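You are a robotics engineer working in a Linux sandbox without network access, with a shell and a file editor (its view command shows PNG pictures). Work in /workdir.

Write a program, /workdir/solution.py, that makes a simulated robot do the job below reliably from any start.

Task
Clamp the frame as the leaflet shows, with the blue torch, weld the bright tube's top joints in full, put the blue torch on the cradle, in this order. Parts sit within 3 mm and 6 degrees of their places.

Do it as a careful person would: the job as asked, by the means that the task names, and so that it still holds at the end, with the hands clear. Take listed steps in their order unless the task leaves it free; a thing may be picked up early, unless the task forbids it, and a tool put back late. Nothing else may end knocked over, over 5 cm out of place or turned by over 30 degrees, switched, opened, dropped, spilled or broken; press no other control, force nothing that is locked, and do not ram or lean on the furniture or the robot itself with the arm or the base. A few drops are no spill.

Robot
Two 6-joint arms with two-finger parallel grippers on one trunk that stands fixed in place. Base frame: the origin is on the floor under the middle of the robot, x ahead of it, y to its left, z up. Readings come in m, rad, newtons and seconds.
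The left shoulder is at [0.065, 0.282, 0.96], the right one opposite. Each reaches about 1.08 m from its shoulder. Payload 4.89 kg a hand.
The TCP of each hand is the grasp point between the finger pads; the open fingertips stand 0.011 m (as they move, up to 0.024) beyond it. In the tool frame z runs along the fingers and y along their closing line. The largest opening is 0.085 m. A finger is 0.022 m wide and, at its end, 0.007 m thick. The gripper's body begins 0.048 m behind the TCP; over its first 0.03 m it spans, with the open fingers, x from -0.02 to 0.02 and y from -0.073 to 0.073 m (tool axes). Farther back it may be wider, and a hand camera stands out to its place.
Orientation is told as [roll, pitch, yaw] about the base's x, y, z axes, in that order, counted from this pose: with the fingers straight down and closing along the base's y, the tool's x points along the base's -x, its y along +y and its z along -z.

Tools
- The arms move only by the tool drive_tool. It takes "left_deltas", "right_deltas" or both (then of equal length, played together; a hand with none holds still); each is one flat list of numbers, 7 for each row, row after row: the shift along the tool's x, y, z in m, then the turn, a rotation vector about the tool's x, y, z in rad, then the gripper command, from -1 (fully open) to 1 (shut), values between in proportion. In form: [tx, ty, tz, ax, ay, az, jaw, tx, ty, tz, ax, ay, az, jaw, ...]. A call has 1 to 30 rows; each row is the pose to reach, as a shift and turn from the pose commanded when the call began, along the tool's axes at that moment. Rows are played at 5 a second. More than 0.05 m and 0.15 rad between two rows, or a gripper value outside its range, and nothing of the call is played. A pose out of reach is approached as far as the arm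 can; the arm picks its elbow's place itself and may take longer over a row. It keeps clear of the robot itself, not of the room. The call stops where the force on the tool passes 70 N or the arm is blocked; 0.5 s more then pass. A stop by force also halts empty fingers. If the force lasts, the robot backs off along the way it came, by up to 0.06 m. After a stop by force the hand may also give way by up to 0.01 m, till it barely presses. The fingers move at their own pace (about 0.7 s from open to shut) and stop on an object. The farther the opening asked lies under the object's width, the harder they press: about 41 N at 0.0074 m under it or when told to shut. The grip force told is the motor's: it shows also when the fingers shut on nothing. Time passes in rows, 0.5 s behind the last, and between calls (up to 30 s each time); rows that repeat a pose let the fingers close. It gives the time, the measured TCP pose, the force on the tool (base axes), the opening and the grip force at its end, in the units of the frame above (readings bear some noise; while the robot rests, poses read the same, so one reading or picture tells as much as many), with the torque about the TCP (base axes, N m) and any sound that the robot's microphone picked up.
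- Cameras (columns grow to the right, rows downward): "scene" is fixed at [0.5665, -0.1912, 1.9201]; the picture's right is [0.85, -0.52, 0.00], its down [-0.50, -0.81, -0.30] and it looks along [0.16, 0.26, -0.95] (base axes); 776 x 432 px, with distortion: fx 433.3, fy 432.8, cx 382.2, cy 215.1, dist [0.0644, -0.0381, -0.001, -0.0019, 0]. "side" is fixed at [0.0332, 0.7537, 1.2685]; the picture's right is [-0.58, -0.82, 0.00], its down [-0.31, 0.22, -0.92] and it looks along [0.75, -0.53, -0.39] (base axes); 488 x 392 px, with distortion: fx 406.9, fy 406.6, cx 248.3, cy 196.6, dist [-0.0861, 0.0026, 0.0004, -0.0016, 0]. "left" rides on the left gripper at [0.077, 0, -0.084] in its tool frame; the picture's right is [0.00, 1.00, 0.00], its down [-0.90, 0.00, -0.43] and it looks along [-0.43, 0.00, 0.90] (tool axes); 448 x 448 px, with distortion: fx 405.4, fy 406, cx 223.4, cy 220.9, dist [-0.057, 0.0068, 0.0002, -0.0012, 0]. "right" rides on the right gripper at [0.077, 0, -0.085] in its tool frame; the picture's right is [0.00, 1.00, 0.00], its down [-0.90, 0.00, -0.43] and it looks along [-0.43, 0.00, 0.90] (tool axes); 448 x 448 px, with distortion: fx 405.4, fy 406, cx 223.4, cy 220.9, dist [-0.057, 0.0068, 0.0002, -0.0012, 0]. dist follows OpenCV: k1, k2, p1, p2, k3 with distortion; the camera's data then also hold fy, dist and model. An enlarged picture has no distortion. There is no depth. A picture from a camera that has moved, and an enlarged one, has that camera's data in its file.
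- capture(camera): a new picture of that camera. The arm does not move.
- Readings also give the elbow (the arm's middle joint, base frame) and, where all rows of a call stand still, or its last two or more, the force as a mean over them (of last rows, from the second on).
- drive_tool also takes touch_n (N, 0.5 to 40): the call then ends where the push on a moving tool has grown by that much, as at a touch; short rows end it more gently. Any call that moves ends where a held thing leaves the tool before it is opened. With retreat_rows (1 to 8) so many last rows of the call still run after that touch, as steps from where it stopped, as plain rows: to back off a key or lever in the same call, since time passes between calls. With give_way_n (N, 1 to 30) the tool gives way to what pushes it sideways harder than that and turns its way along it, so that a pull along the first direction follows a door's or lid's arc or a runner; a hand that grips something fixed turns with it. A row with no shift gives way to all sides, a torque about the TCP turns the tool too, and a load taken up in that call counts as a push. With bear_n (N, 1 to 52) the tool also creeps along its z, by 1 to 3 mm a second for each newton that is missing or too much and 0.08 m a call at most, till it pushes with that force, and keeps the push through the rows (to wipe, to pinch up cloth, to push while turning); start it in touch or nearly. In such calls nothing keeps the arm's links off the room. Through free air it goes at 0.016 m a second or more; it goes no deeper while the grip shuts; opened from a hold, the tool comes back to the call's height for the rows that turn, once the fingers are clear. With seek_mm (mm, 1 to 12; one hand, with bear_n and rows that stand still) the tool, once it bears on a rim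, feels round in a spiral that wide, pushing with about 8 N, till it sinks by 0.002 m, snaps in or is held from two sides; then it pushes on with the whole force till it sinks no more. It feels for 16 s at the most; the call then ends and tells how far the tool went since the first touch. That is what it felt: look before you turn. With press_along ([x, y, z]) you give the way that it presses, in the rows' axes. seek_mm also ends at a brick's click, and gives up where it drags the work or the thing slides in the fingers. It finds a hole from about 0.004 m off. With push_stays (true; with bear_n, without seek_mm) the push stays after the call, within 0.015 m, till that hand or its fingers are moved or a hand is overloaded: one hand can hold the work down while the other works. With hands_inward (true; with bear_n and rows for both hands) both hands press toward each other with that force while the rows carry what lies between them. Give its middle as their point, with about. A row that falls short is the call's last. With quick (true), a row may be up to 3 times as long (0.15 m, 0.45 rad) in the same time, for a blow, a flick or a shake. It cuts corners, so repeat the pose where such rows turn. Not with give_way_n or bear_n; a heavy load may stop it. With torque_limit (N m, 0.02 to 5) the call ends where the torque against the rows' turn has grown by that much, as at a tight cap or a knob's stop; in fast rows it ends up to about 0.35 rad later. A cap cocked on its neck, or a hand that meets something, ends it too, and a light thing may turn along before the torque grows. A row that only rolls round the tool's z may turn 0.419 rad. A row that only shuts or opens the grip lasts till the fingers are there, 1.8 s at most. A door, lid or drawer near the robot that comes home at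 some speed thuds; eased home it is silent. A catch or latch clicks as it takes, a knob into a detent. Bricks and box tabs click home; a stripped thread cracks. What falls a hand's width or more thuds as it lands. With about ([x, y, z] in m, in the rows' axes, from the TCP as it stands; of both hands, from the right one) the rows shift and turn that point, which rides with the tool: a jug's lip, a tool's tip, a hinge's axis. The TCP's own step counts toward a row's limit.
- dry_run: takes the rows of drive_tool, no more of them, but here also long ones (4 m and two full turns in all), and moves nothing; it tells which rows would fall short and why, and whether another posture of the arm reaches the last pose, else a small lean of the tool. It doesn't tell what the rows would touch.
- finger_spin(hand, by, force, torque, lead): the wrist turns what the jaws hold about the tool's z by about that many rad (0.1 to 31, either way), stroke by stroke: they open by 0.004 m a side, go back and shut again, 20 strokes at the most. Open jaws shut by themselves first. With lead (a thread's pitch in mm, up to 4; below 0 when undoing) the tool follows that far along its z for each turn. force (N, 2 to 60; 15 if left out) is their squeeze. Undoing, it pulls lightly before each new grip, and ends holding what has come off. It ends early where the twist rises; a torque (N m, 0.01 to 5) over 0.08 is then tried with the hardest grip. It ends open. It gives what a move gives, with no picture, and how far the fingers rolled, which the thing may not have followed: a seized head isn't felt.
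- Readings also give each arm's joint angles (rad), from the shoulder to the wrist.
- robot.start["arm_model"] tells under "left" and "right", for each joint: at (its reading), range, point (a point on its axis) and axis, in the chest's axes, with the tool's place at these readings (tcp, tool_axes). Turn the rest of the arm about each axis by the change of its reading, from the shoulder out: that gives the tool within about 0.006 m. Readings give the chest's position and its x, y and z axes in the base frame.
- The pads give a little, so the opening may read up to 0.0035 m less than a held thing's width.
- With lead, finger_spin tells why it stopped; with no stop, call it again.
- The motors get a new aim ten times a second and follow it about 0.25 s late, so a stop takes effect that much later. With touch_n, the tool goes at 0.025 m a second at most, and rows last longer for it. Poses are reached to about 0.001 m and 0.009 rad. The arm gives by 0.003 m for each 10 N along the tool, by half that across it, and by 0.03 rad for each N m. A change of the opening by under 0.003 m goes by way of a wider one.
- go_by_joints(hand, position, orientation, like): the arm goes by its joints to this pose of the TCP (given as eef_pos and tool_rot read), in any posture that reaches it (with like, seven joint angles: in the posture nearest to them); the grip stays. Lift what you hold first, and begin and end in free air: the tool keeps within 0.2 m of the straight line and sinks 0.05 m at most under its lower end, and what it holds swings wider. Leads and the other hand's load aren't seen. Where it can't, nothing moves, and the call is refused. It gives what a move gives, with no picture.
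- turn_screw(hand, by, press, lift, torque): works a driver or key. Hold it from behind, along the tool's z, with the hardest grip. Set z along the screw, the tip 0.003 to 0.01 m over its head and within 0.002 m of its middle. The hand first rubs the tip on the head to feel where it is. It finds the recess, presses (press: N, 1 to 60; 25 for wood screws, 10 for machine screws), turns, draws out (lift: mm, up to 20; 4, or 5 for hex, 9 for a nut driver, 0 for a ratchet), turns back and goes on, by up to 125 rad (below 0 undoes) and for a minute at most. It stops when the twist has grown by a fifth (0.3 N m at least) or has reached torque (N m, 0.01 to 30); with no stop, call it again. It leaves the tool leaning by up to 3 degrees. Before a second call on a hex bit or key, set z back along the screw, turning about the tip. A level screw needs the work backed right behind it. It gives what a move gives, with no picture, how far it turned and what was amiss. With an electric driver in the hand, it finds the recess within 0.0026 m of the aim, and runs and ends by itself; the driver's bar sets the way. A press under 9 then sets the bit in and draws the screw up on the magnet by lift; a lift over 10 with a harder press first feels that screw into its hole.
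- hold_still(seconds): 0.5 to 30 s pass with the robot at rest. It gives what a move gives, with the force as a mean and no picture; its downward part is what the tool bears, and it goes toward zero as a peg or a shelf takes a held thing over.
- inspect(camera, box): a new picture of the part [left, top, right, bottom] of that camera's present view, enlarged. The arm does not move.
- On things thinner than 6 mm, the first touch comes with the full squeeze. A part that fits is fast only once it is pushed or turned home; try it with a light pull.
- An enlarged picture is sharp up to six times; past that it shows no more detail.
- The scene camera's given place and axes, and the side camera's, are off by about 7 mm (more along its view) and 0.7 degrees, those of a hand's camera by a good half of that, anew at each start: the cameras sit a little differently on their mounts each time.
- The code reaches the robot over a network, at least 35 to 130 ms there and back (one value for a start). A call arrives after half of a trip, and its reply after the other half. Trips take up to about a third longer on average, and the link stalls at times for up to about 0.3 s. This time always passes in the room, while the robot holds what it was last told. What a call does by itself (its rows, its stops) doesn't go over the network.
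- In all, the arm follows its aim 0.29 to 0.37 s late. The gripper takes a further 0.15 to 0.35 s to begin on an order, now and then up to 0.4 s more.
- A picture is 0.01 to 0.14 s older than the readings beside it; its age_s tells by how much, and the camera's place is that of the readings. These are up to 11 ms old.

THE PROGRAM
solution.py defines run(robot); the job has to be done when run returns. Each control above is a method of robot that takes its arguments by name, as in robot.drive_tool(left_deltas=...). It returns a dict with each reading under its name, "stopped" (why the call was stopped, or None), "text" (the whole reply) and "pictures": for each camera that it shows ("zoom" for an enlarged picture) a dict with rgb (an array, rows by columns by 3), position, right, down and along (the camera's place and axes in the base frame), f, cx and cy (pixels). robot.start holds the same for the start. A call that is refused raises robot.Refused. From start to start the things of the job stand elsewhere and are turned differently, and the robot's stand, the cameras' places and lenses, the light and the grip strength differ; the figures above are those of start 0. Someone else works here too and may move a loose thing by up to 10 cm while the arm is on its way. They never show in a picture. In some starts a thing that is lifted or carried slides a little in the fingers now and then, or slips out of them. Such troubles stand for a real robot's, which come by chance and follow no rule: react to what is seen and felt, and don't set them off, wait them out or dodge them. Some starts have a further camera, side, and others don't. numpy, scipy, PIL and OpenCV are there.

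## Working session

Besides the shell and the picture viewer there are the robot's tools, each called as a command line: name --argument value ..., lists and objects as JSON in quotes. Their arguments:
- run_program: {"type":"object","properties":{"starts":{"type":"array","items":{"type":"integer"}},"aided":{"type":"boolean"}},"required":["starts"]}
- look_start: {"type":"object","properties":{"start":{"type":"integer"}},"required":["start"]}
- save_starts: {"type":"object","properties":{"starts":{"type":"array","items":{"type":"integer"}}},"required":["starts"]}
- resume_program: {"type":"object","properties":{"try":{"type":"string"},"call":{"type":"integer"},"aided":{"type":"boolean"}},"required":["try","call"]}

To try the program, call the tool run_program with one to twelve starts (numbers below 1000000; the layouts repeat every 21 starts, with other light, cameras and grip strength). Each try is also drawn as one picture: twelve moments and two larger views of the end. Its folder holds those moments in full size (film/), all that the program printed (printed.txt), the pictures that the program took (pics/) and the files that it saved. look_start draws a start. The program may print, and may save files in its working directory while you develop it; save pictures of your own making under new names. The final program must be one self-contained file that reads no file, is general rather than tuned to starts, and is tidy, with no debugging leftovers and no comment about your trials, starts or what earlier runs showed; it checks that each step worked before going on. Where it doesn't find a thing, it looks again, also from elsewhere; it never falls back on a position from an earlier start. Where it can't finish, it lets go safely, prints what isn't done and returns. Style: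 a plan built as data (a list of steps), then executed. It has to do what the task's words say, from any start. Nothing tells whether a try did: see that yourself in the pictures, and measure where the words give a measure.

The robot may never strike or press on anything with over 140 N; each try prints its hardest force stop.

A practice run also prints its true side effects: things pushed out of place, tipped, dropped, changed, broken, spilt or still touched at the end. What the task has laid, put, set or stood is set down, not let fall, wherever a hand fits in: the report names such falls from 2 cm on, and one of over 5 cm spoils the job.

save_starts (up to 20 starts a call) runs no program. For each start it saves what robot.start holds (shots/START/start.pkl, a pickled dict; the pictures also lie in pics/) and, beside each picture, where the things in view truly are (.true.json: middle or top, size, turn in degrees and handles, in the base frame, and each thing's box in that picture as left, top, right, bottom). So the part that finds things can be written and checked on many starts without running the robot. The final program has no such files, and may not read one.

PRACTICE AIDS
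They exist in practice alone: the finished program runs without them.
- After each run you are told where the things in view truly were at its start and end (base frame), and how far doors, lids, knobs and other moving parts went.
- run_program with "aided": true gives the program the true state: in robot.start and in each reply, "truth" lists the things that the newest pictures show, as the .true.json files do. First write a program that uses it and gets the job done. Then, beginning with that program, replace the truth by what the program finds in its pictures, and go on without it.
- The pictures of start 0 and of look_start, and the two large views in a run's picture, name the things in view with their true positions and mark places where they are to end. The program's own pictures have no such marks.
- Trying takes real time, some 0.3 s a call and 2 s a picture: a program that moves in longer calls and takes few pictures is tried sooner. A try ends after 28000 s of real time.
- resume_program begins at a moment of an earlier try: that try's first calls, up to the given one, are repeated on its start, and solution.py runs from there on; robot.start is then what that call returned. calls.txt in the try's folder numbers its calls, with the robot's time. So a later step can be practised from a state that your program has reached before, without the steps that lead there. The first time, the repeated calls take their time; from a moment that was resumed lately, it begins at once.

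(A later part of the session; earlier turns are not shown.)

```bash
cd /workdir && cat src/p1_geom.py src/p2_things.py
```

```text
"""Clamp an H frame in its fixture, weld the tube's top joints and put the torch back.

Lengths are in mm and angles in degrees. A pose is a 4 x 4 matrix in the robot's base frame unless
said otherwise. The bench frame has its origin in the middle of the fixture plate's top, x toward the
leaflet and y along the plate. A box is a pose whose columns are scaled to its half sizes.
"""
import copy
import itertools
from dataclasses import dataclass

import cv2
import numpy as np
from numpy.linalg import inv, norm
from scipy import ndimage
from scipy.optimize import least_squares
from scipy.spatial import ConvexHull
from scipy.spatial.transform import Rotation


class Setback(Exception):
    """An attempt at a step did not work."""


# ---------------------------------------------------------------------------------------- geometry

UP = np.array([0.0, 0.0, 1.0])
CORNERS = np.array(list(itertools.product((-1.0, 1.0), repeat=3)))
NEXT, LAST = [1, 2, 0], [2, 0, 1]


def cross(a, b):
    return a[..., NEXT] * b[..., LAST] - a[..., LAST] * b[..., NEXT]


def shift(x=0.0, y=0.0, z=0.0):
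    pose = np.eye(4)
    pose[:3, 3] = x, y, z
    return pose


def turn(axis, degrees):
    pose = np.eye(4)
    pose[:3, :3] = Rotation.from_euler(axis, degrees, degrees=True).as_matrix()
    return pose


def twist(six):
    """The poses of shifts and rotation vectors."""
    six = np.asarray(six, float)
    pose = np.zeros(six.shape[:-1] + (4, 4))
    pose[..., :3, :3] = Rotation.from_rotvec(six[..., 3:], degrees=True).as_matrix()
    pose[..., :3, 3], pose[..., 3, 3] = six[..., :3], 1
    return pose


def untwist(pose):
    return np.r_[pose[:3, 3], Rotation.from_matrix(pose[:3, :3]).as_rotvec(degrees=True)]


def apart(a, b):
    """Distance and angle between two poses."""
    six = untwist(inv(a) @ b)
    return norm(six[:3]), norm(six[3:])


def unit(vectors):
    return vectors / np.maximum(norm(vectors, axis=-1, keepdims=True), 1e-9)


def frame(origin, z, x):
    """Poses with the given z axis and their x axis as near to x as can be."""
    origin, z, x = np.broadcast_arrays(origin, unit(np.asarray(z, float)), np.asarray(x, float))
    y = unit(cross(z, x))
    pose = np.zeros(origin.shape[:-1] + (4, 4))
    pose[..., :3, :] = np.stack([cross(y, z), y, z, origin], axis=-1)
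    pose[..., 3, 3] = 1
    return pose


def apply(pose, points):
    return np.asarray(points, float) @ pose[:3, :3].T + pose[:3, 3]


def straight(start, goal, step, angle=7.0):
    """Evenly spaced poses after start, up to goal."""
    six = untwist(inv(start) @ goal)
    count = int(np.ceil(max(norm(six[:3]) / step, norm(six[3:]) / angle, 1)))
    return [start @ twist(six * k / count) for k in range(1, count + 1)]


def box(x0, x1, y0, y1, z0, z1):
    centre = shift((x0 + x1) / 2, (y0 + y1) / 2, (z0 + z1) / 2)
    return centre @ np.diag([abs(x1 - x0) / 2, abs(y1 - y0) / 2, abs(z1 - z0) / 2, 1])


def rod(start, end, radius, extra=0.0):
    """Square boxes from start to end, reaching past both by extra."""
    start, end = np.asarray(start, float), np.asarray(end, float)
    boxes = frame((start + end) / 2, end - start, np.array([0.001, 0.002, 1.0]))
    boxes[..., :3, :2] *= radius
    boxes[..., :3, 2] *= norm(end - start, axis=-1, keepdims=True) / 2 + extra
    return boxes


def grown(boxes, margin):
    boxes = boxes.copy()
    boxes[..., :3, :3] *= 1 + margin / norm(boxes[..., :3, :3], axis=-2, keepdims=True)
    return boxes


def separation(a, b):
    """The widest gap between pairs of boxes along any separating axis; below zero where they overlap."""
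    half_a, half_b = norm(a[:, :3, :3], axis=1), norm(b[:, :3, :3], axis=1)
    axes_a = (a[:, :3, :3] / half_a[:, None]).transpose(0, 2, 1)
    turned = axes_a @ (b[:, :3, :3] / half_b[:, None])
    between, size = axes_a @ (b[:, :3, 3:] - a[:, :3, 3:]), np.abs(turned)
    half_a, half_b = half_a[:, :, None], half_b[:, None]
    faces_a = np.abs(between) - half_a - (size * half_b).sum(2, keepdims=True)
    faces_b = np.abs((turned * between).sum(1, keepdims=True)) - half_b - (size * half_a).sum(1, keepdims=True)
    edges = (np.abs(between[:, LAST] * turned[:, NEXT] - between[:, NEXT] * turned[:, LAST])
             - half_a[:, NEXT] * size[:, LAST] - half_a[:, LAST] * size[:, NEXT]
             - half_b[..., NEXT] * size[..., LAST] - half_b[..., LAST] * size[..., NEXT])
    edges = np.where(size < 0.9999, edges / np.sqrt(np.maximum(1 - size ** 2, 1e-6)), -np.inf)
    return np.maximum(np.maximum(faces_a, faces_b), edges).max((1, 2))


def clearance(moving, fixed, enough=16.0):
    """For each set of moving boxes, its least separation from the fixed ones, up to enough."""
    centres, spans = moving[..., :3, 3], np.abs(moving[..., :3, :3]).sum(-1) + enough
    places, sizes = fixed[:, :3, 3], np.abs(fixed[:, :3, :3]).sum(-1)
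    low, high = (centres - spans).min(1, keepdims=True), (centres + spans).max(1, keepdims=True)
    sets, others = np.nonzero(((low < places + sizes) & (high > places - sizes)).all(-1))
    pairs, members = np.nonzero((np.abs(centres[sets] - places[others, None]) < spans[sets] + sizes[others, None]).all(-1))
    least = np.full(len(moving), float(enough))
    np.minimum.at(least, sets[pairs], separation(moving[sets[pairs], members], fixed[others[pairs]]))
    return least


def inside(points, boxes):
    """For each box, which of the points lie in it."""
    local = inv(boxes)
    return np.abs(points @ local[:, :3, :3].transpose(0, 2, 1) + local[:, None, :3, 3]).max(-1) < 1


def hidden(eye, points, boxes):
    """Which points have one of the boxes between them and the eye."""
    local = inv(boxes)
    origin = (local[:, :3, :3] @ eye + local[:, :3, 3])[:, None]
    rays = (points - eye) @ local[:, :3, :3].transpose(0, 2, 1) + 1e-12
    low, high = (-1 - origin) / rays, (1 - origin) / rays
    enter, leave = np.minimum(low, high).max(-1), np.maximum(low, high).min(-1)
    return ((enter < leave) & (enter < 1) & (leave > 0)).any(0)


class Shape:
    """A body made of convex pieces, with points along its edges for fitting it to pictures.

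    Pieces for which no hue is given only hide the others. Edges that bend by less than crease show in outline alone.
    """

    def __init__(self, pieces, hues, crease, spacing=1.5):
        self.pieces, self.crease = [np.asarray(piece, float) for piece in pieces], np.cos(np.radians(crease))
        self.corners = np.concatenate(self.pieces)
        self.middle = (self.corners.min(0) + self.corners.max(0)) / 2
        self.radius = norm(self.corners - self.middle, axis=1).max()
        hulls = [ConvexHull(piece) for piece in self.pieces]
        self.planes = [np.unique(hull.equations.round(6), axis=0) for hull in hulls]
        samples = []
        for hull, hue in zip(hulls, hues):
            for start, end, one, other in self._edges(hull):
                runs = int(np.ceil(norm(end - start) / (spacing * RUN)))
                for run in ((np.arange(runs * RUN) + 0.5) / (runs * RUN)).reshape(runs, RUN):
                    points, along = start + run[:, None] * (end - start), unit(end - start)
                    if not self._seamless(points.mean(0), along, one):
                        samples.append((points, along, one, other, norm(end - start) / runs, hue))
        self.runs, self.along, self.one, self.other, self.lengths, self.hues = map(np.array, zip(*samples))
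        self.alike = (np.array(hues)[:, None] == self.hues).all(-1)

    @staticmethod
    def _edges(hull):
        for face, neighbours in enumerate(hull.neighbors):
            for neighbour in neighbours[neighbours > face]:
                one, other = hull.equations[[face, neighbour], :3]
                if one @ other < 0.999:
                    ends = np.intersect1d(hull.simplices[face], hull.simplices[neighbour])
                    yield *hull.points[ends], one, other

    def _seamless(self, point, along, normal):
        """Whether an edge is buried in the body or lies flush in a face."""
        angles = np.radians(np.arange(5, 360, 10))[:, None]
        ring = point + 0.2 * (np.cos(angles) * normal + np.sin(angles) * cross(along, normal))
        inside = np.any([(ring @ p[:, :3].T + p[:, 3] < 0).all(1) for p in self.planes], axis=0).sum()
        return inside in (len(ring), len(ring) / 2)

    def _met(self, eye, points, until):
        """For each piece, whether the rays from the eye to the points meet it before that share of the way."""
        met = []
        for planes in self.planes:
            slope = (points - eye) @ planes[:, :3].T + 1e-12
            reach = -(planes[:, :3] @ eye + planes[:, 3]) / slope
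            enter = np.where(slope < 0, reach, -np.inf).max(1)
            met.append(enter < np.minimum(np.where(slope > 0, reach, np.inf).min(1), until))
        return np.array(met)

    def visible(self, eye):
        """The runs of edge points seen from the eye, their outward ways and which are on the outline of their hue."""
        middles = self.runs.mean(1)
        sight = unit(eye - middles)
        one, other = (self.one * sight).sum(1) > 0, (self.other * sight).sum(1) > 0
        keep = np.nonzero((one != other) | (one & other & ((self.one * self.other).sum(1) < self.crease)))[0]
        keep = keep[~self._met(eye, middles[keep] + 0.6 * sight[keep], 1).any(0)]
        outward = unit(cross(self.along[keep], sight[keep]))
        outward *= np.sign((outward * (self.one + self.other)[keep]).sum(1, keepdims=True) + 1e-9)
        behind = self._met(eye, middles[keep] + 0.4 * outward, np.inf)[:len(self.alike)]
        return keep, outward, ~(behind & self.alike[:, keep]).any(0)


RUN = 5  # edge points that are matched together


def prism(axis, start, end, section):
    """Corners of a section drawn along an axis; the section gives the other two axes in order."""
    return np.array([np.insert(np.array(corner, float), axis, at) for at in (start, end) for corner in section])


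def rounded(width, height, radius, facets=3):
    """Corners of a centred rectangle with round corners."""
    return [(sx * (width / 2 - radius + radius * np.cos(a)), sy * (height / 2 - radius + radius * np.sin(a)))
            for sx in (-1, 1) for sy in (-1, 1) for a in np.linspace(0, np.pi / 2, facets + 1)]


def cone(start, end, first, last, sides=12):
    """Corners of a round piece that tapers from one radius to another."""
    axes = frame(np.zeros(3), np.subtract(end, start), np.array([0.3, 1.0, 0.2]))
    angles = np.linspace(0, 2 * np.pi, sides, endpoint=False)[:, None]
    ring = np.cos(angles) * axes[:3, 0] + np.sin(angles) * axes[:3, 1]
    return np.concatenate([start + first * ring, end + last * ring])


# ------------------------------------------------------------------------------------------ things

HANDS = ("left", "right")
SIDE = {"left": 1, "right": -1}
OTHER = {"left": "right", "right": "left"}
FULL_OPENING = 85.0
SQUARE, SLIGHT, STEEP = (0,), (4, -4, 8, -8), (14, -14, 22, -22, 30, -30)      # skews of the pads to a part's sides

# A hue is told by how far one colour channel stands above another.
GREY, YELLOW, RED, BLUE, COPPER = np.array([(0, 0, 0), (0, 1, -1), (1, -1, 0), (-1, 0, 1), (1, 0, -1)], np.float32)


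def fingertip(opening):
    """How far the fingertips stand beyond the TCP."""
    return np.sqrt(57 ** 2 - (opening / 2 - 6) ** 2) - 31.5


def hand_boxes(narrow, wide=None):
    """The room that a hand takes while its fingers go between two openings; the fingers come first."""
    wide = narrow if wide is None else wide
    tip, back, inner, outer = fingertip(narrow), fingertip(wide), narrow / 2, wide / 2
    fingers = [box(-half, half, side * inner, side * (outer + thick), back - top, tip - bottom)
               for half, thick, top, bottom in ((11, 7, 38, 0), (11, 13, 40, 5.5), (15, 34, 60, 36))
               for side in (-1, 1)]
    body = [box(-20, 20, -43, 43, -100, -40), box(-17, 17, -outer - 36, outer + 36, -62, back - 56),
            box(-20, 20, -73, 73, -98, -56), box(-42, 42, -28, 28, -200, -97), box(-28, 28, -42, 42, -200, -97),
            box(-60, -30, -20, 20, -126, -79), box(59, 101, -19, 19, -119, -77), box(30, 80, -19, 19, -130, -97),
            box(-48, 48, -48, 48, -295, -190)]
    return np.array(fingers + body)


HAND_BOXES = len(hand_boxes(0))


class Kind:
    """A sort of loose part: its looks, its room, the ways to hold it and the ways it lies."""

    def __init__(self, name, shape, boxes, grasps, rests, symmetries, entry, axis=0):
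        self.name, self.shape, self.boxes = name, shape, np.array(boxes)
        self.rests, self.symmetries = rests, symmetries
        self.entry = entry      # a height over its place at which it is still clear of the fixture
        self.pivot = shift(z=axis)      # on the line along x about which the pads can rock it
        self.outer = box(*np.c_[shape.corners.min(0), shape.corners.max(0)].ravel())
        self.ranges = 170 + 1.2 * shape.radius + np.array([0, 50, 120])     # good distances for a camera
        grasps = [(pose, width, cost) for pose, width, cost in grasps
                  if clearance((pose @ hand_boxes(width + 4))[None], self.boxes)[0] > 1.2]
        self.grasps, self.widths, self.costs = map(np.array, zip(*grasps))

    def upright(self, pose):
        return max((pose @ symmetry for symmetry in self.symmetries), key=lambda option: option[2, 2])

    def rocked(self, pose, skew):
        """The pose in which pads leave a part when they close on it at a skew."""
        return shift(z=min(abs(skew) / 4, 2)) @ pose @ self.pivot @ turn("x", skew) @ inv(self.pivot)

    def skew_costs(self, skew):
        """The added cost of each grasp; at a steep skew only a thin wall comes square in the pads."""
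        return np.where((self.widths < 10) | (skew not in STEEP), np.sqrt(abs(skew) / 2.5), np.inf)


def pinches(width, centre, closing, depths, cost):
    """Grasps from all round the closing axis, with the fingertips some way past a centre."""
    return [(shift(*centre) @ closing @ turn("y", lean) @ turn("z", flip) @ shift(z=depth - fingertip(width)),
             width, cost + 0.12 * (depths[0] - depth))
            for lean in range(0, 360, 10) for flip in (0, 180) for depth in depths]


def make_nest():
    """The nest's origin is between its pins under its floor, with x toward its closed end."""
    wall = [(13.1, 6), (18.1, 6), (18.1, 20), (15.8, 20), (13.1, 16)]
    pieces = [prism(2, 0, 6, list(itertools.product((-19.8, 25.7), (-18.1, 18.1)))),
              prism(0, -19.8, 25.7, wall), prism(0, -19.8, 25.7, [(-y, z) for y, z in wall]),
              prism(1, -13.1, 13.1, [(y + 7.6, z) for y, z in wall])]
    boxes = [box(-19.8, 25.7, -18.1, 18.1, 0, 6), box(20.7, 25.7, -18.1, 18.1, 0, 20), box(-17.4, 17.4, -4.9, 4.9, -11, 0)]
    boxes += [box(-19.8, 25.7, side * 13.1, side * 18.1, 0, 20) for side in (-1, 1)]
    across, lengthwise = np.eye(4), turn("z", 90)
    grasps = pinches(45.5, (3, 0, 7), lengthwise, (9, 5.5), 3.0)
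    for x, cost in ((3, 0), (-7, 0.7), (13, 0.7), (-14, 2.5), (20, 2.5)):
        grasps += pinches(36.2, (x, 0, 10), across, (7, 4, 1, -2), cost)
    for side in (-1, 1):
        grasps += pinches(5.0, (0, side * 15.6, 15), across, (6.5, 4.5, 2.5), 3.0)
        grasps += pinches(20.0, (3, side * 11, 10), turn("x", 90), (4, 1), 1.5)
    rests = [shift(z=11), shift(z=25.7) @ turn("y", 90)] + [shift(z=18.1) @ turn("x", a) for a in (90, -90)]
    return Kind("nest", Shape(pieces, [YELLOW] * 4, 25), boxes, grasps, rests, [np.eye(4)], 16, 10)


def make_bar(name, length, entry):
    """A square tube with its origin in its middle and x along it."""
    offsets = [x for x in (0, 12, 22, 32, 48, 64, 80) if x < length / 2 - 12]
    grasps = [grasp for x in offsets + [-x for x in offsets[1:]]
              for grasp in pinches(25.0, (x, 0, 0), np.eye(4), (7, 4, 1, -2), (x / 30) ** 2) if grasp[0][2, 2] < 0]
    symmetries = [turn("z", yaw) @ turn("x", roll) for yaw in (0, 180) for roll in (0, 90, 180, 270)]
    return Kind(name, Shape([prism(0, -length / 2, length / 2, rounded(24.7, 24.7, 3.3))], [GREY], 53, 2.0),
                [box(-length / 2, length / 2, -12.5, 12.5, -12.5, 12.5)], grasps,
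                [shift(z=12.5)], symmetries, entry)


NEST, BEAM, TUBE = make_nest(), make_bar("beam", 190, 18), make_bar("tube", 123, 27)
NEST_PINS = [cone((x, 0, 0), (x, 0, -11), 4.9, 4.9) for x in (-12.5, 12.5)]

# The fixture and its surroundings, in the bench frame.
TABLE_Z, TABLE_FRONT = -32.0, -225.0
HOLES = np.array([(x, y, 0) for x in (-87.5, -62.5, 62.5, 87.5) for y in (-75, -25, 25, 75)], float)
TUBE_X, TOP_FACE_Z = 25.0, 31.0
TABLE = box(TABLE_FRONT, 600, -750, 750, -80, TABLE_Z)
PLATE = box(-112, 112, -170, 170, TABLE_Z, 0)
RACK = box(-191, -147, -175, 175, TABLE_Z, -20)
EARTH_LEAD = [(142, -115, 2), (190, -115, -22), (245, -190, -26), (265, -260, -26), (330, -295, 0)]
FITTINGS = np.array(
    [box(x - 7, x + 7, y - 7, y + 7, 0, 6) for x in (-91, 91) for y in (-147, 147)]
    + [box(TUBE_X - 18, TUBE_X + 18, y - 6, y + 6, 0, 20) for y in (-40, 40)]
    + [box(92, 144, -127, -103, -2, 10)] + [rod(a, b, 8) for a, b in zip(EARTH_LEAD, EARTH_LEAD[1:])])
BACKDROP = np.array([box(280, 500, -240, 60, TABLE_Z, 200), box(290, 600, -490, -240, TABLE_Z, 260)])
LEAFLET_WIDTH = 420.0
LEAFLET = np.array([turn("y", 27) @ box(-6, 200, -LEAFLET_WIDTH / 2 - 30, LEAFLET_WIDTH / 2 + 30, -5, 340)])
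TORCH_LEAD = np.array([box(55, 130, -700, -500, TABLE_Z, 75), box(130, 360, -720, -370, TABLE_Z, 40)])

# A toggle clamp. A lever's frame has its origin in the pivot and z along the handle.
CLAMP_X, LEVER_OPEN, LEVER_SHUT = -28.0, 62.0, 2.0      # the lever's lean from upright
LEVER_HANDLE, LEVER_OPENING = np.array([0, 0, 94.0]), 40.0
LEVER_GRASPS = np.array([shift(z=102) @ turn("z", closing) @ turn("y", 180 + tilt)
                         for closing in range(0, 360, 90) for tilt in range(-60, 61, 15)])


def lever_pose(side, lean):
    return shift(CLAMP_X, side * 149, 27) @ turn("z", 90 - 90 * side) @ turn("x", -lean)


def clamp_boxes(side, lean):
    """Boxes of a clamp in the bench frame; the lever's handle comes last."""
    mount = shift(CLAMP_X) @ turn("z", 90 - 90 * side)
    lowered = 80 * (LEVER_OPEN - lean) / (LEVER_OPEN - LEVER_SHUT)
    arm = mount @ shift(0, 127, 53) @ turn("x", 10 + lowered)
    return np.array([mount @ box(-22, 22, 113, 164, 0, 10), mount @ box(-14, 14, 117, 161, 0, 35),
                     mount @ box(-12, 12, 117, 137, 35, 63), arm @ box(-9, 9, -8, 8, 0, 70),
                     arm @ box(-8, 8, -24, 26, 44, 60), lever_pose(side, lean) @ box(-13, 13, -20, 9, 0, 62),
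                     lever_pose(side, lean) @ box(-7, 7, -10, 10, 62, 119)])


# The torch. Its frame lies on the handle's axis, with x toward the nozzle and z toward the trigger.
NOZZLE = shift(148.5, 0, -62.2) @ turn("y", -35)        # at the nozzle's tip, with z up its axis
WIRE = NOZZLE @ shift(0.8)
TRIGGER = np.array([30.0, 0, 26])       # the middle of its top
CRADLE = np.array([box(-106, 65, -30, 30, -91, -85)]       # in the frame of the torch that lies on it
                  + [box(x - 6, x + 6, -half, half, low, high) for x in (39, -80)
                     for half, low, high in ((24, -85, -18), (31, -18, 11))])


def make_torch():
    handle = np.concatenate([prism(0, x, x, rounded(size, size, size / 3.1, 4))
                             for x, size in ((-94.3, 25.5), (-86.5, 32.3), (45, 32.3), (54.8, 22))])
    trigger = np.concatenate([prism(2, z, z, np.add(rounded(29.1 - less, 16 - less, 3), (TRIGGER[0], 0)))
                              for z, less in ((17, 5.4), (19.7, 0), (25.2, 0), (26.7, 3))])
    nozzle = apply(NOZZLE, np.concatenate([cone((0, 0, 0), (0, 0, 16), 5.6, 8.2, 16), cone((0, 0, 16), (0, 0, 42), 8.2, 8.2, 16)]))
    bend = [(54, 0, 0), (92, 0, 0), (111, 0, -10), apply(NOZZLE, (0, 0, 42))]
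    plain = [cone(a, b, 6, 6) for a, b in zip(bend, bend[1:])] + [cone((-137, 0, 0), (-94, 0, 0), 7, 11)]
    boxes = [box(-95, 55, -16.5, 16.5, -16.5, 16.5), box(15, 45, -8, 8, 16.5, 26), box(-137, -95, -11, 11, -11, 11),
             box(55, 103, -6, 6, -6, 6), NOZZLE @ box(-8, 8, -8, 8, 0, 72)]
    grasps = [grasp for x in (-10, -20, -30, -40) for grasp in pinches(34.0, (x, 0, 0), np.eye(4), (13,), -x / 20)
              if grasp[0][0, 2] > 0.1 and grasp[0][2, 2] < -0.6]       # from behind, which leaves the trigger free
    return Kind("torch", Shape([handle, trigger, nozzle, *plain], [BLUE, RED, COPPER], 120), boxes, grasps, [], [np.eye(4)], 32)


TORCH = make_torch()
HANDLE_MIDDLE, CRADLE_HEIGHT = np.array([-20.0, 0, 0]), TABLE_Z + 91
NOZZLE_CORNERS = apply(NOZZLE @ box(-8, 8, -8, 8, 0, 42), CORNERS)
JOINT_Y, JOINT_HALF = 62.0, 12.5


def joint_frame(side):
    """The middle of one of the tube's top joints in the bench frame, with x along it."""
    return shift(TUBE_X, side * JOINT_Y, TOP_FACE_Z)
```

```bash
cd /workdir && cat src/p3_plan.py
```

```text
# ---------------------------------------------------------------------------------------- planning

REACH, ROLL_LIMIT, MAX_LEAN = 810.0, 172.0, 62.0
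WITHIN_REACH = shift(850, 0, 770)       # about where work on the table stands; the search for it begins there


class Posture:
    """Where an arm's joints stand for tool poses, with the elbow up."""

    def __init__(self, hand, shoulder, tools):
        self.side, self.shoulder, self.fingers = SIDE[hand], shoulder, tools[..., :3, 2]
        self.wrist = tools[..., :3, 3] - 242 * self.fingers
        out = self.wrist - shoulder
        offset = np.arcsin(134 / np.maximum(norm(out[..., :2], axis=-1), 135))
        heading = np.arctan2(out[..., 1], out[..., 0]) + self.side * offset
        self.across = np.stack([-np.sin(heading), np.cos(heading), 0 * heading], axis=-1)
        self.neutral = unit(cross(self.across, self.fingers))
        self.knuckle = self.wrist + 100 * self.neutral
        self.forearm_end = self.knuckle + self.side * 134 * self.across
        self.stretch = norm(self.forearm_end - shoulder, axis=-1)
        self.roll = np.degrees(np.arctan2(-(self.neutral * tools[..., :3, 1]).sum(-1),
                                          (self.neutral * tools[..., :3, 0]).sum(-1)))

    def possible(self, spare=0.0):
        folded = self.side * (self.fingers * self.across).sum(-1)
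        return ((self.stretch < REACH - spare) & (self.stretch > 280) & (np.abs(self.roll) < ROLL_LIMIT - spare / 2)
                & (folded > -0.93) & (folded < 0.79 - spare / 500))

    def boxes(self):
        length = np.minimum(self.stretch, 816)[..., None]
        way = unit(self.forearm_end - self.shoulder)
        along = (425 ** 2 - 392 ** 2 + length ** 2) / (2 * length)
        elbow = self.shoulder + along * way + np.sqrt(425 ** 2 - along ** 2) * cross(way, self.across)
        inner = -self.side * 138 * self.across
        return np.stack([rod(self.shoulder + inner, elbow + inner, 60, 60), rod(elbow, self.forearm_end, 50, 50),
                         rod(self.forearm_end, self.knuckle, 45, 45), rod(self.knuckle, self.wrist, 45, 45)], axis=-3)


@dataclass(eq=False)
class Part:
    kind: Kind
    pose: np.ndarray
    doubt: float = 0.0

    @property
    def centre(self):
        return apply(self.pose, self.kind.shape.middle)

    def boxes(self):
        return self.pose @ grown(self.kind.boxes, self.doubt)

    def corners(self):
        return apply(self.pose @ grown(self.kind.outer, -2), CORNERS)


@dataclass
class Transfer:
    """One hand's way of taking a part from where it lies to a target."""
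    cost: float
    hand: str
    grasp: np.ndarray
    width: float
    opening: float
    lying: np.ndarray
    source: np.ndarray
    target: np.ndarray
    final: bool = True


class Cell:
    """What is known of the work place, and the planning of moves in it."""

    def __init__(self, shoulders):
        self.shoulders = shoulders
        self.bench = WITHIN_REACH       # till the plate is found
        self.leaflet = np.zeros((0, 4, 4))
        self.levers = {1: LEVER_OPEN, -1: LEVER_OPEN}
        self.loose, self.fitted = [], []
        self.cradle = None

    def posture(self, hand, tools):
        return Posture(hand, self.shoulders[hand], np.asarray(tools))

    def clamps(self):
        return self.bench @ np.concatenate([clamp_boxes(side, lean) for side, lean in self.levers.items()])

    def cradle_boxes(self):
        return CRADLE[:0] if self.cradle is None else self.cradle @ CRADLE

    def obstacles(self, but=None):
        boxes = [self.bench @ np.array([TABLE, PLATE, RACK, *FITTINGS, *BACKDROP, *TORCH_LEAD]), self.clamps(),
                 self.leaflet, self.cradle_boxes()]
        return np.concatenate(boxes + [part.boxes() for part in self.loose + self.fitted if part is not but])

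    def room(self, hand, tools, boxes, obstacles, spare=0.0):
        """Clearance of boxes that ride on the tool, and of the arm; minus infinity where out of reach."""
        tools = np.asarray(tools)
        room = np.full(len(tools), -np.inf)
        reached = self.posture(hand, tools).possible(spare)
        if reached.any():
            room[reached] = np.minimum(clearance(tools[reached, None] @ boxes, obstacles),
                                       clearance(self.posture(hand, tools[reached]).boxes(), obstacles))
        return room

    # Free moves. A state is a position, the fingers' direction and the wrist's roll.

    def state(self, hand, tool):
        return np.r_[tool[:3, 3], tool[:3, 2], self.posture(hand, tool).roll]

    def tools_at(self, hand, states):
        places, fingers, roll = states[..., :3], unit(states[..., 3:6]), np.radians(states[..., 6:])
        neutral = self.posture(hand, frame(places, fingers, (1, 0.01, 0.02))).neutral
        return frame(places, fingers, np.cos(roll) * neutral + np.sin(roll) * cross(fingers, neutral))

    def pulled_in(self, hand, states):
        """The states, moved toward the shoulder till they are within reach."""
        states = states.copy()
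        for _ in range(2):
            beyond = np.maximum(self.posture(hand, self.tools_at(hand, states)).stretch - REACH + 5, 0)
            states[..., :2] += 1.1 * beyond[..., None] * unit(self.shoulders[hand][:2] - states[..., :2])
        return states

    def leg(self, hand, start, end, step):
        """Tool poses after one state, up to another, at most a step and a matching turn apart."""
        probes = self.tools_at(hand, np.linspace(start, end, 13))
        turning = 12 * np.degrees(norm(np.diff(probes[:, :3, :3], axis=0), axis=(1, 2)).max() / np.sqrt(2))
        count = int(np.ceil(max(norm(end[:3] - start[:3]), 6 * turning, 1) / step))
        return self.tools_at(hand, np.linspace(start, end, count + 1)[1:])

    def route(self, hand, start, goal, boxes, obstacles, load=None):
        """States along a free way between two tool poses, or None. A load is kept low and over the table."""
        first, last = self.state(hand, start), self.state(hand, goal)
        ends = self.room(hand, [start, goal], boxes, obstacles, -5)
        if ends[1] < 0:
            return None
        swerves = [(0, 0)] + [(r * np.cos(a), r * np.sin(a)) for r in (70, 150) for a in np.arange(8) * np.pi / 4]
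        ways = [np.linspace(first, last, 5)]
        for rise, swerve, bend in itertools.product((0, 30, 60, 100, 150, 220), swerves, (0.5, 0.0, 1.0)):
            way = np.array([first, first, first + bend * (last - first), last, last])
            way[2, :2] = (first + last)[:2] / 2 + swerve
            way[1:4, 2] = max(first[2], last[2]) + rise
            ways.append(way)
        ways = np.array(ways)
        ways[1:, 1:4] = self.pulled_in(hand, ways[1:, 1:4])
        effort = norm(np.diff(ways[..., :3], axis=1), axis=2).sum(1) + (load is not None) * 2 * ways[..., 2].max(1)
        ways = ways[np.argsort(effort.round(), kind="stable")]

        def free(tools, margin):
            flat = tools.reshape(-1, 4, 4)
            good = self.room(hand, flat, boxes, obstacles, -5) >= np.min(
                [np.minimum(max(room, 1) - 1.5 + np.maximum(norm(flat[:, :3, 3] - end[:3], axis=1) - 40, 0) / 4, margin)
                 for room, end in zip(ends, (first, last))], axis=0)
            if load is not None:
                depth = (inv(self.bench) @ np.array([start, *flat]) @ load)[:, 0, 3]
                good &= depth[1:] > min(TABLE_FRONT + 30, depth[0] - 2)
            return good.reshape(tools.shape[:-2])

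        for margin, some in itertools.product((12, 4), np.split(ways, [4, 24, 64, 128, 216])):
            for leg, share in itertools.product((3, 0, 1, 2), ((1.0, 0.5), (0.25, 0.75))):
                probes = some[:, leg, None] + np.array(share)[:, None] * np.diff(some, axis=1)[:, leg, None]
                some = some[free(self.tools_at(hand, probes), margin).all(1)] if len(some) else some
            for way in some:
                bends = norm(np.diff(way, 2, axis=0), axis=1) > 1e-6
                way = way[np.r_[True, bends & (norm(np.diff(way[:-1], axis=0), axis=1) > 1e-6), True]]
                if all(free(self.leg(hand, a, b, 14), margin).all() for a, b in zip(way, way[1:])):
                    return way
        return None

    def way_out(self, hand, tool, boxes, obstacles, or_stay=False):
        """Tool poses that lead in straight lines to a place with room around and above it, or None."""
        back = -tool[:3, 2]
        ways = [[0 * UP]] * or_stay + [[length * way] for length in (45, 80, 130) for way in (UP, back, unit(back + UP))]
        for length, angle in itertools.product((45, 90, 140), np.radians(np.arange(0, 360, 30))):
            aside = length * np.array([np.cos(angle), np.sin(angle), 0])
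            ways += [[aside, aside + 45 * UP], [aside]]
        needed = min(4, self.room(hand, [tool], boxes, obstacles, -5)[0] - 0.3)
        ends = np.array([shift(*way[-1]) @ tool for way in ways])
        rooms = self.room(hand, ends, boxes, obstacles)
        for wanted in (12, 6):
            for way, end in itertools.compress(zip(ways, ends), rooms > wanted):
                stops = [tool] + [shift(*offset) @ tool for offset in way if offset.any()]
                poses = [pose for a, b in zip(stops, stops[1:]) for pose in straight(a, b, 6)]
                state = self.state(hand, end)
                column = self.leg(hand, state, self.pulled_in(hand, state + (0, 0, 150, 0, 0, 0, 0)), 14)
                if (self.room(hand, [end, *poses], boxes, obstacles, -5).min() >= needed
                        and self.room(hand, column, boxes, obstacles, -5).min() > wanted - 1):
                    return stops[1:]
        return None

    # Grasps.

    def ease(self, hand, tools):
        """The cost of tool poses by lean and stretch; infinite where they, or a place above, are out of reach."""
        lean = np.degrees(np.arccos(np.clip(-tools[..., 2, 2], -1, 1)))
        above = self.posture(hand, shift(z=HOVER) @ tools)
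        reached = above.possible(4) & self.posture(hand, tools).possible(4) & (lean <= MAX_LEAN)
        return np.where(reached, (lean / 40) ** 2 + np.maximum(above.stretch - REACH + 45, 0) / 50, np.inf)

    def grasp_costs(self, hand, part, pose, plays, among=True):
        """For each of the kind's grasps with the part at a pose: its cost, and the opening that has room."""
        kind, obstacles = part.kind, self.obstacles(but=part)
        tools = pose @ kind.grasps
        ease = np.where(among, self.ease(hand, tools), np.inf)
        costs, openings = np.full(len(tools), np.inf), np.zeros(len(tools))
        for width, (rank, play) in itertools.product(np.unique(kind.widths), enumerate(plays)):
            tried = np.nonzero((kind.widths == width) & (ease + 0.8 * rank < costs))[0]
            wide = width + min(play, width + 5)
            room = self.room(hand, tools[tried], hand_boxes(width, wide), obstacles)
            total = np.where(room > 1.2, ease[tried] + 0.3 * np.maximum(4 - room, 0) + 0.8 * rank, np.inf)
            openings[tried] = np.where(total < costs[tried], wide, openings[tried])
            costs[tried] = np.minimum(total, costs[tried])
        return costs, openings

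    def transfers(self, part, pose, targets, skews):
        """All ways to take a part from a pose to one of the targets, the best first."""
        kind, found = part.kind, []
        for hand, target in itertools.product(HANDS, targets):
            place = kind.costs + self.grasp_costs(hand, part, target, [RELEASE_PLAY])[0]
            for skew in skews:
                source, costs = kind.rocked(pose, skew), place + kind.skew_costs(skew)
                pick, openings = self.grasp_costs(hand, part, source, PICK_PLAYS[:1 if skew else 3], np.isfinite(costs))
                rolls = self.posture(hand, np.array([source, target])[:, None] @ kind.grasps).roll
                costs += pick + np.abs(rolls[1] - rolls[0]) / 400
                found += [Transfer(costs[k], hand, kind.grasps[k], kind.widths[k], openings[k], pose, source, target)
                          for k in np.nonzero(np.isfinite(costs))[0]]
        return sorted(found, key=lambda transfer: transfer.cost)

    def pick_ways(self, part, transfer):
        """The way in to a grasp and the way out with the part, or None."""
        obstacles, tool = self.obstacles(but=part), transfer.source @ transfer.grasp
        held = np.concatenate([hand_boxes(transfer.width), inv(transfer.grasp) @ part.kind.boxes])
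        around = np.concatenate([obstacles, transfer.lying @ part.kind.boxes])
        lifted = shift(z=part.kind.entry) @ tool
        if (self.room(transfer.hand, [lifted], held, obstacles)[0] < 0.5
                or self.room(transfer.hand, [tool], hand_boxes(transfer.opening), around)[0] < 1):
            return None
        way_in = self.way_out(transfer.hand, tool, hand_boxes(transfer.opening), around)
        way_out = way_in and self.way_out(transfer.hand, lifted, held, obstacles)
        return way_out and (way_in[::-1], [lifted] + way_out)

    def place_way(self, hand, tool, held, obstacles, least):
        """The way in to the hover over a place where a held part is to be put, or None."""
        above = shift(z=HOVER) @ tool
        fingers = self.room(hand, straight(above, tool, 6), held[:HAND_BOXES], obstacles, -3).min()
        if fingers < least or self.room(hand, [above], held, obstacles, -3)[0] < least:
            return None
        way = self.way_out(hand, above, held, obstacles, or_stay=True)
        return None if way is None else way[::-1] + [above]

    def feasible(self, part, transfer):
        hand, obstacles, tool = transfer.hand, self.obstacles(but=part), transfer.target @ transfer.grasp
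        held = np.concatenate([hand_boxes(transfer.width), inv(transfer.grasp) @ part.kind.boxes])
        way_in = self.place_way(hand, tool, held, obstacles, 1.2)
        ways = way_in and self.pick_ways(part, transfer)
        return bool(ways) and self.route(hand, ways[1][-1], way_in[0], held, obstacles, inv(transfer.grasp)) is not None

    def best_transfer(self, part, pose, targets, skews=SQUARE):
        """The cheapest transfer that has free ways; close kin of one that hasn't are passed over."""
        failed = []
        for transfer in self.transfers(part, pose, targets, skews):
            tools = np.array([transfer.source, transfer.target]) @ transfer.grasp
            if any(hand == transfer.hand and np.abs(tools - other)[:, :3, :3].max() < 0.1
                   and np.abs(tools - other).max() < 7 for hand, other in failed):
                continue
            if self.feasible(part, transfer):
                return transfer
            failed.append((transfer.hand, tools))
            if len(failed) == 10:
                break
        return None

    def resting_places(self, part, rest):
        """Free poses on the table or amid the plate in which a part can be put down, and the room around them."""
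        spots = [(-14, 0, 0)] + [(x, y, TABLE_Z) for x in range(-150, 101, 50) for y in range(-480, 521, 40)]
        poses = np.array([shift(*spot) @ turn("z", yaw) @ rest for spot in spots for yaw in range(0, 360, 30)])
        boxes = poses[:, None] @ part.kind.outer[None]
        front = (boxes[:, :, 0, 3] - np.abs(boxes[:, :, 0, :3]).sum(-1)).min(1)
        others = self.obstacles(but=part)[2:]
        overhead = np.concatenate([shift(z=height) @ boxes for height in (70, 110)], axis=1)
        room = np.minimum(clearance(self.bench @ boxes, others, 45), clearance(self.bench @ overhead, others, 80) - 35)
        room = np.where(poses[:, 2, 3] > 0, room, np.minimum(room, clearance(boxes, PLATE[None], 45)))
        keep = (room > 12) & (front > TABLE_FRONT + 30)
        return self.bench @ poses[keep], room[keep]

    def least_costs(self, part, places, ends, plays):
        """For each place a low estimate of the cost of a transfer between it and one of the ends."""
        kind, least = part.kind, np.full(len(places), np.inf)
        for hand, (end, extra) in itertools.product(HANDS, ends):
            costs = kind.costs + extra
            costs += self.grasp_costs(hand, part, end, plays, np.isfinite(costs))[0]
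            grasps = np.argsort(costs)[:min(100, np.isfinite(costs).sum())]
            if len(grasps):
                eases = self.ease(hand, places[:, None] @ kind.grasps[grasps])
                least = np.minimum(least, (costs[grasps] + eases).min(1))
        return least

    def effort(self, part, goal):
        """A rough cost of taking a part to a goal, by which parts of a kind are ranked; one that lies on it comes first."""
        distance = norm(part.pose[:3, 3] - goal[:3, 3])
        goals = np.array([goal @ symmetry for symmetry in part.kind.symmetries])
        direct = self.least_costs(part, goals, [(part.pose @ s, 0) for s in part.kind.symmetries if (part.pose @ s)[2, 2] > 0.7], PICK_PLAYS)
        return 0 if distance < part.kind.shape.radius + 20 else min(direct.min(), 8) + distance / 200

    def next_transfer(self, part, pose, goal):
        """The best move of a part: to its goal, or else to a place from which it gets there more easily."""
        kind, pose = part.kind, part.kind.upright(pose)
        goals = [goal @ s for s in kind.symmetries if s[2, 2] > 0.9]
        best = self.best_transfer(part, pose, goals) or self.best_transfer(part, pose, goals, SLIGHT)
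        limit = best.cost - REGRASP_COST if best else np.inf
        for (rank, rest), skews in itertools.product(enumerate(kind.rests), (SQUARE, SLIGHT + STEEP)):
            if limit < (0.5 if skews is SQUARE else 3) or (rank and best):
                continue
            places, room = self.resting_places(part, rest)
            sources = [(kind.rocked(pose, skew), kind.skew_costs(skew)) for skew in skews]
            costs = self.least_costs(part, places, sources, PICK_PLAYS[:3 if skews is SQUARE else 1])
            if rank == 0:
                costs += self.least_costs(part, places, [(end, 0) for end in goals], [RELEASE_PLAY])
            detour = norm(places[:, :3, 3] - pose[:3, 3], axis=1) + norm(places[:, :3, 3] - goal[:3, 3], axis=1)
            order = np.argsort(costs + detour / 300 - room / 45)
            for place in places[order[costs[order] < limit][:16:2]]:
                step = self.best_transfer(part, pose, [place], skews)
                onward = step and rank == 0 and self.best_transfer(part, place, goals)
                if (onward and step.cost + onward.cost < limit) or (step and rank):
                    best, step.final = step, False
                    limit = step.cost + (onward.cost if onward else 0)
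                    break
        return best

    # Slides, for a part that no hand can lift where it lies. A track is a series of motions of the part.

    def tracks(self, part, pose):
        """Free tracks over the table; first the short ones that end with room around the part and in easy reach."""
        kind, others = part.kind, self.obstacles(but=part)[1:]
        flattest = pose[:3, np.abs(pose[2, :3]).argmin()]
        headings = np.arctan2(flattest[1], flattest[0]) + np.radians(np.arange(0, 360, 30))
        moves = np.array([(distance * np.cos(heading), distance * np.sin(heading), 0, 0, 0, yaw)
                          for distance in range(15, 121, 15) for heading in headings for yaw in (0, 30, -30, 60, -60)])
        centre = shift(*part.centre)
        tracks = centre @ twist((moves[:, None] * np.linspace(0.1, 1, 10)[:, None]).reshape(-1, 6)).reshape(-1, 10, 4, 4) @ inv(centre)
        boxes, ends = shift(z=1.5) @ tracks @ pose @ grown(kind.outer, -0.5), tracks[:, -1] @ pose
        front = ((inv(self.bench) @ ends)[:, 0] @ kind.outer @ np.c_[CORNERS, np.ones(8)].T).min(1)
        reach = np.min([self.ease(hand, ends[:, None] @ kind.grasps[::3]).min(1) for hand in HANDS], axis=0)
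        costs = reach + norm(moves[:, :2], axis=1) / 100 + np.abs(moves[:, 5]) / 60 - clearance(boxes[:, -1:], others, 30) / 10
        costs[(clearance(boxes, others) < 0) | (front < TABLE_FRONT + 15)] = np.inf
        return tracks[np.argsort(costs)[:np.isfinite(costs).sum()]]

    def loose_holds(self, part, pose):
        """Pinches at any skew, as (hand, opening, tool pose), the best first."""
        kind, found = part.kind, []
        for hand, skew in itertools.product(HANDS, SQUARE + SLIGHT + STEEP):
            source = kind.rocked(pose, skew)
            costs, openings = self.grasp_costs(hand, part, source, PICK_PLAYS[:1 if skew else 3])
            costs += kind.costs / 3 + abs(skew) / 15
            found += [(costs[k], hand, openings[k], source @ kind.grasps[k]) for k in np.argsort(costs)[:min(4, np.isfinite(costs).sum())]]
        return [hold for _, *hold in sorted(found, key=lambda option: option[0])]

    def pushes(self, part, pose, track):
        """Shut fingertips behind a part, as (hand, opening, tool pose), where a track goes straight along one of its axes."""
        outer, way = pose @ part.kind.outer, unit(track[-1, :3, 3])
        if track[-1, 0, 0] < 0.999 or np.abs(way @ unit(outer[:3, :3].T * (1, 1, 0.3)).T).max() < 0.98:
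            return []
        behind = part.centre - (np.abs(way @ outer[:3, :3]).sum() + 11 + PUSH_GAP) * way
        return [(hand, 0, frame(behind, np.sin(lean) * way - np.cos(lean) * UP, flip * way) @ shift(z=-fingertip(0)))
                for lean in np.radians([0, 12, -12, 25, -25, 40]) for hand in HANDS for flip in (1, -1)]

    def slide(self, part, goal):
        """How to drag or push a part to where it can be lifted: hand, opening, way in, tool poses and the part's end pose."""
        pose, obstacles = part.kind.upright(part.pose), self.obstacles(but=part)
        around, holds, vain = np.concatenate([obstacles, pose @ part.kind.boxes]), self.loose_holds(part, pose), 0
        for track in self.tracks(part, pose):
            end = track[-1] @ pose
            for hand, opening, tool in holds + self.pushes(part, pose, track):
                boxes = hand_boxes(opening)
                tools = track @ shift(*(0 if opening else PUSH_GAP) * unit(track[-1, :3, 3])) @ tool
                if min(self.room(hand, tools, boxes, obstacles).min(), self.room(hand, [tool], boxes, around)[0]) < 1:
                    continue
                if not any(np.isfinite(self.grasp_costs(taker, part, end, PICK_PLAYS[:1])[0]).any() for taker in HANDS):
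                    break
                way_in = self.way_out(hand, tool, boxes, around)
                if way_in and self.next_transfer(part, end, goal):
                    return hand, opening, way_in[::-1] + [tool], list(tools), end
                vain += 1
                if way_in:
                    break
            if vain > 12:
                break
        return None

    def lever_way(self, side):
        """A hand, its grasp of a lever and its way in, such that the lever's whole swing is free; or None."""
        lean, boxes, options = self.levers[side], hand_boxes(LEVER_OPENING), []
        for hand in HANDS:
            costs = 3 * np.abs(LEVER_GRASPS[:, 0, 1]) + 2 * (SIDE[hand] != side)
            for passing in np.linspace(LEVER_SHUT - 2, lean, 7):
                self.levers[side] = passing
                tools = self.bench @ lever_pose(side, passing) @ LEVER_GRASPS
                room = self.room(hand, tools, boxes, self.obstacles(), 10)
                costs += np.where(room > 3, 1 + tools[:, 2, 2] + np.abs(self.posture(hand, tools).roll) / 900 - room / 50, np.inf)
            options += [(cost, hand, grasp, tool) for cost, grasp, tool in zip(costs, LEVER_GRASPS, tools) if cost < np.inf]
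        for _, hand, grasp, tool in sorted(options, key=lambda option: option[0]):
            way = self.way_out(hand, tool, boxes, self.obstacles())
            if way:
                return hand, grasp, way[::-1] + [tool]
        return None

    def torch_over(self, side, stance, x, height):
        """The torch's pose with its nozzle at a height over a joint, x along it from its middle.

        Toward the ends the way bends onto the beam, so that the wire stays on metal past the tube's edges.
        """
        aside = side * np.interp(abs(x), (8, 15), (0.4, 2.2))
        return self.bench @ joint_frame(side) @ shift(x, aside) @ stance @ shift(z=height) @ inv(WIRE)

    def presses(self, hand, torches, obstacles):
        """Tool poses, in the torch's frame, with the shut fingertips on the trigger; and their costs."""
        tools = inv(torches[0]) @ OUTLOOKS
        tools = tools[tools[:, 2, 2] < -0.6]
        tips = np.array([(x, y, fingertip(0)) for x in (-11, 11) for y in (-7, 7)]) @ tools[:, :3, :3].transpose(0, 2, 1)
        lowest = tips[..., 2].min(1, keepdims=True)
        weights = np.exp((lowest - tips[..., 2]) / 3)[..., None]
        tools[:, :3, 3] = TRIGGER - np.c_[(weights * tips[..., :2]).sum(1) / weights.sum(1), lowest]
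        boxes = hand_boxes(0)
        room = np.min([self.room(hand, torch @ shift(z=height) @ tools, boxes, obstacles, 10)
                       for torch in torches for height in (-6, 25)], axis=0)
        free = (room > 8) & (clearance(shift(z=-5.5) @ tools[:, None] @ boxes, TORCH.boxes[[0, 2, 3]]) > 1)
        costs = 3 * (1 + tools[:, 2, 2]) - room / 8 + (self.posture(hand, torches[0] @ tools).roll / 200) ** 2
        return tools, np.where(free, costs, np.inf)

    def weld_way(self, hand, load, side, but=None):
        """For a hand with the torch in it: a cost, how the nozzle stands over a joint and how the other hand clicks."""
        boxes, obstacles = np.concatenate([hand_boxes(TORCH.widths[0]), load @ TORCH.boxes]), self.obstacles(but)
        best = (np.inf, None, None)
        for extra, stance in STANCES:
            torches = np.array([self.torch_over(side, stance, x, height) for x in (-18, 18) for height in (STANDOFF, AIMING_HEIGHT)])
            tools = torches @ inv(load)
            if extra - 2 < best[0] and self.room(hand, tools, boxes, obstacles, 10).min() > 5:
                holder = np.concatenate([tools[0] @ boxes[:HAND_BOXES], self.posture(hand, tools[0]).boxes()])
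                presses, costs = self.presses(OTHER[hand], torches[:1], np.concatenate([obstacles, holder]))
                costs += np.where(self.posture(OTHER[hand], torches[:, None] @ presses).possible(10).all(0), extra, np.inf)
                best = min(best, (costs.min(), stance, presses[costs.argmin()]), key=lambda option: option[0])
        return best

    def torch_transfer(self, torch):
        """The best way to take the torch so that both joints can be welded, or None."""
        options, sources = [], {skew: TORCH.rocked(torch.pose, skew) for skew in SQUARE + SLIGHT}
        for hand in HANDS:
            costs = np.array([self.grasp_costs(hand, torch, source, PICK_PLAYS[:1])[0] + 2 * TORCH.skew_costs(skew) + TORCH.costs
                              for skew, source in sources.items()])
            for grasp, width, cost, source in zip(TORCH.grasps, TORCH.widths, costs.min(0), np.array([*sources.values()])[costs.argmin(0)]):
                for side in (-1, 1):
                    cost += self.weld_way(hand, inv(grasp), side, torch)[0] if cost < np.inf else 0
                if cost < np.inf:
                    options.append(Transfer(cost, hand, grasp, width, width + PICK_PLAYS[0], torch.pose, source, source))
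        return next((transfer for transfer in sorted(options, key=lambda option: option.cost) if self.pick_ways(torch, transfer)), None)

    def viewpoints(self, hand, mount, points, distances, boxes, obstacles, blockers):
        """Tool poses from which the hand's camera has the points in its middle, and a cost for each."""
        target = points.mean(0)
        cameras = np.tile(OUTLOOKS @ mount, (len(distances), 1, 1))
        tools, ranges = np.tile(OUTLOOKS, (len(distances), 1, 1)), np.repeat(distances, len(OUTLOOKS))
        tools[:, :3, 3] = target - ranges[:, None] * cameras[:, :3, 2] - cameras[:, :3, 3]
        free = self.room(hand, tools, boxes, obstacles, 8) > 15
        tools, ranges = tools[free], ranges[free]
        covered = np.array([hidden(eye, points, blockers).mean() for eye in (tools @ mount)[:, :3, 3]])
        return tools, 8 * covered + 2 * (1 + tools[:, 2, 2]) + (self.posture(hand, tools).roll / 200) ** 2 + ranges / 150


OUTLOOKS = np.array([turn("z", toward) @ turn("y", lean) @ turn("z", yaw - toward) @ turn("x", 180)
                     for lean, toward in [(0, 0), *itertools.product((15, 30, 45, 60), range(0, 360, 30))]
                     for yaw in range(0, 360, 30)])
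STANCES = sorted(((abs(yaw - 90) / 30 + abs(tilt) / 8 + abs(roll) / 5, turn("z", yaw) @ turn("y", tilt) @ turn("x", roll))
                  for yaw in range(15, 121, 15) for tilt, roll in ((0, 0), (-8, 0), (8, 0), (-15, 0), (15, 0), (0, -10), (0, 10))),
                 key=lambda option: option[0])
STANDOFF, AIMING_HEIGHT = 12.5, 42.0      # of the nozzle over a joint
PICK_PLAYS, RELEASE_PLAY = (16.0, 9.0, 6.0), 6.0      # by how much the fingers stand wider than a part
HOVER, PUSH_GAP, REGRASP_COST = 32.0, 13.0, 2.5
```

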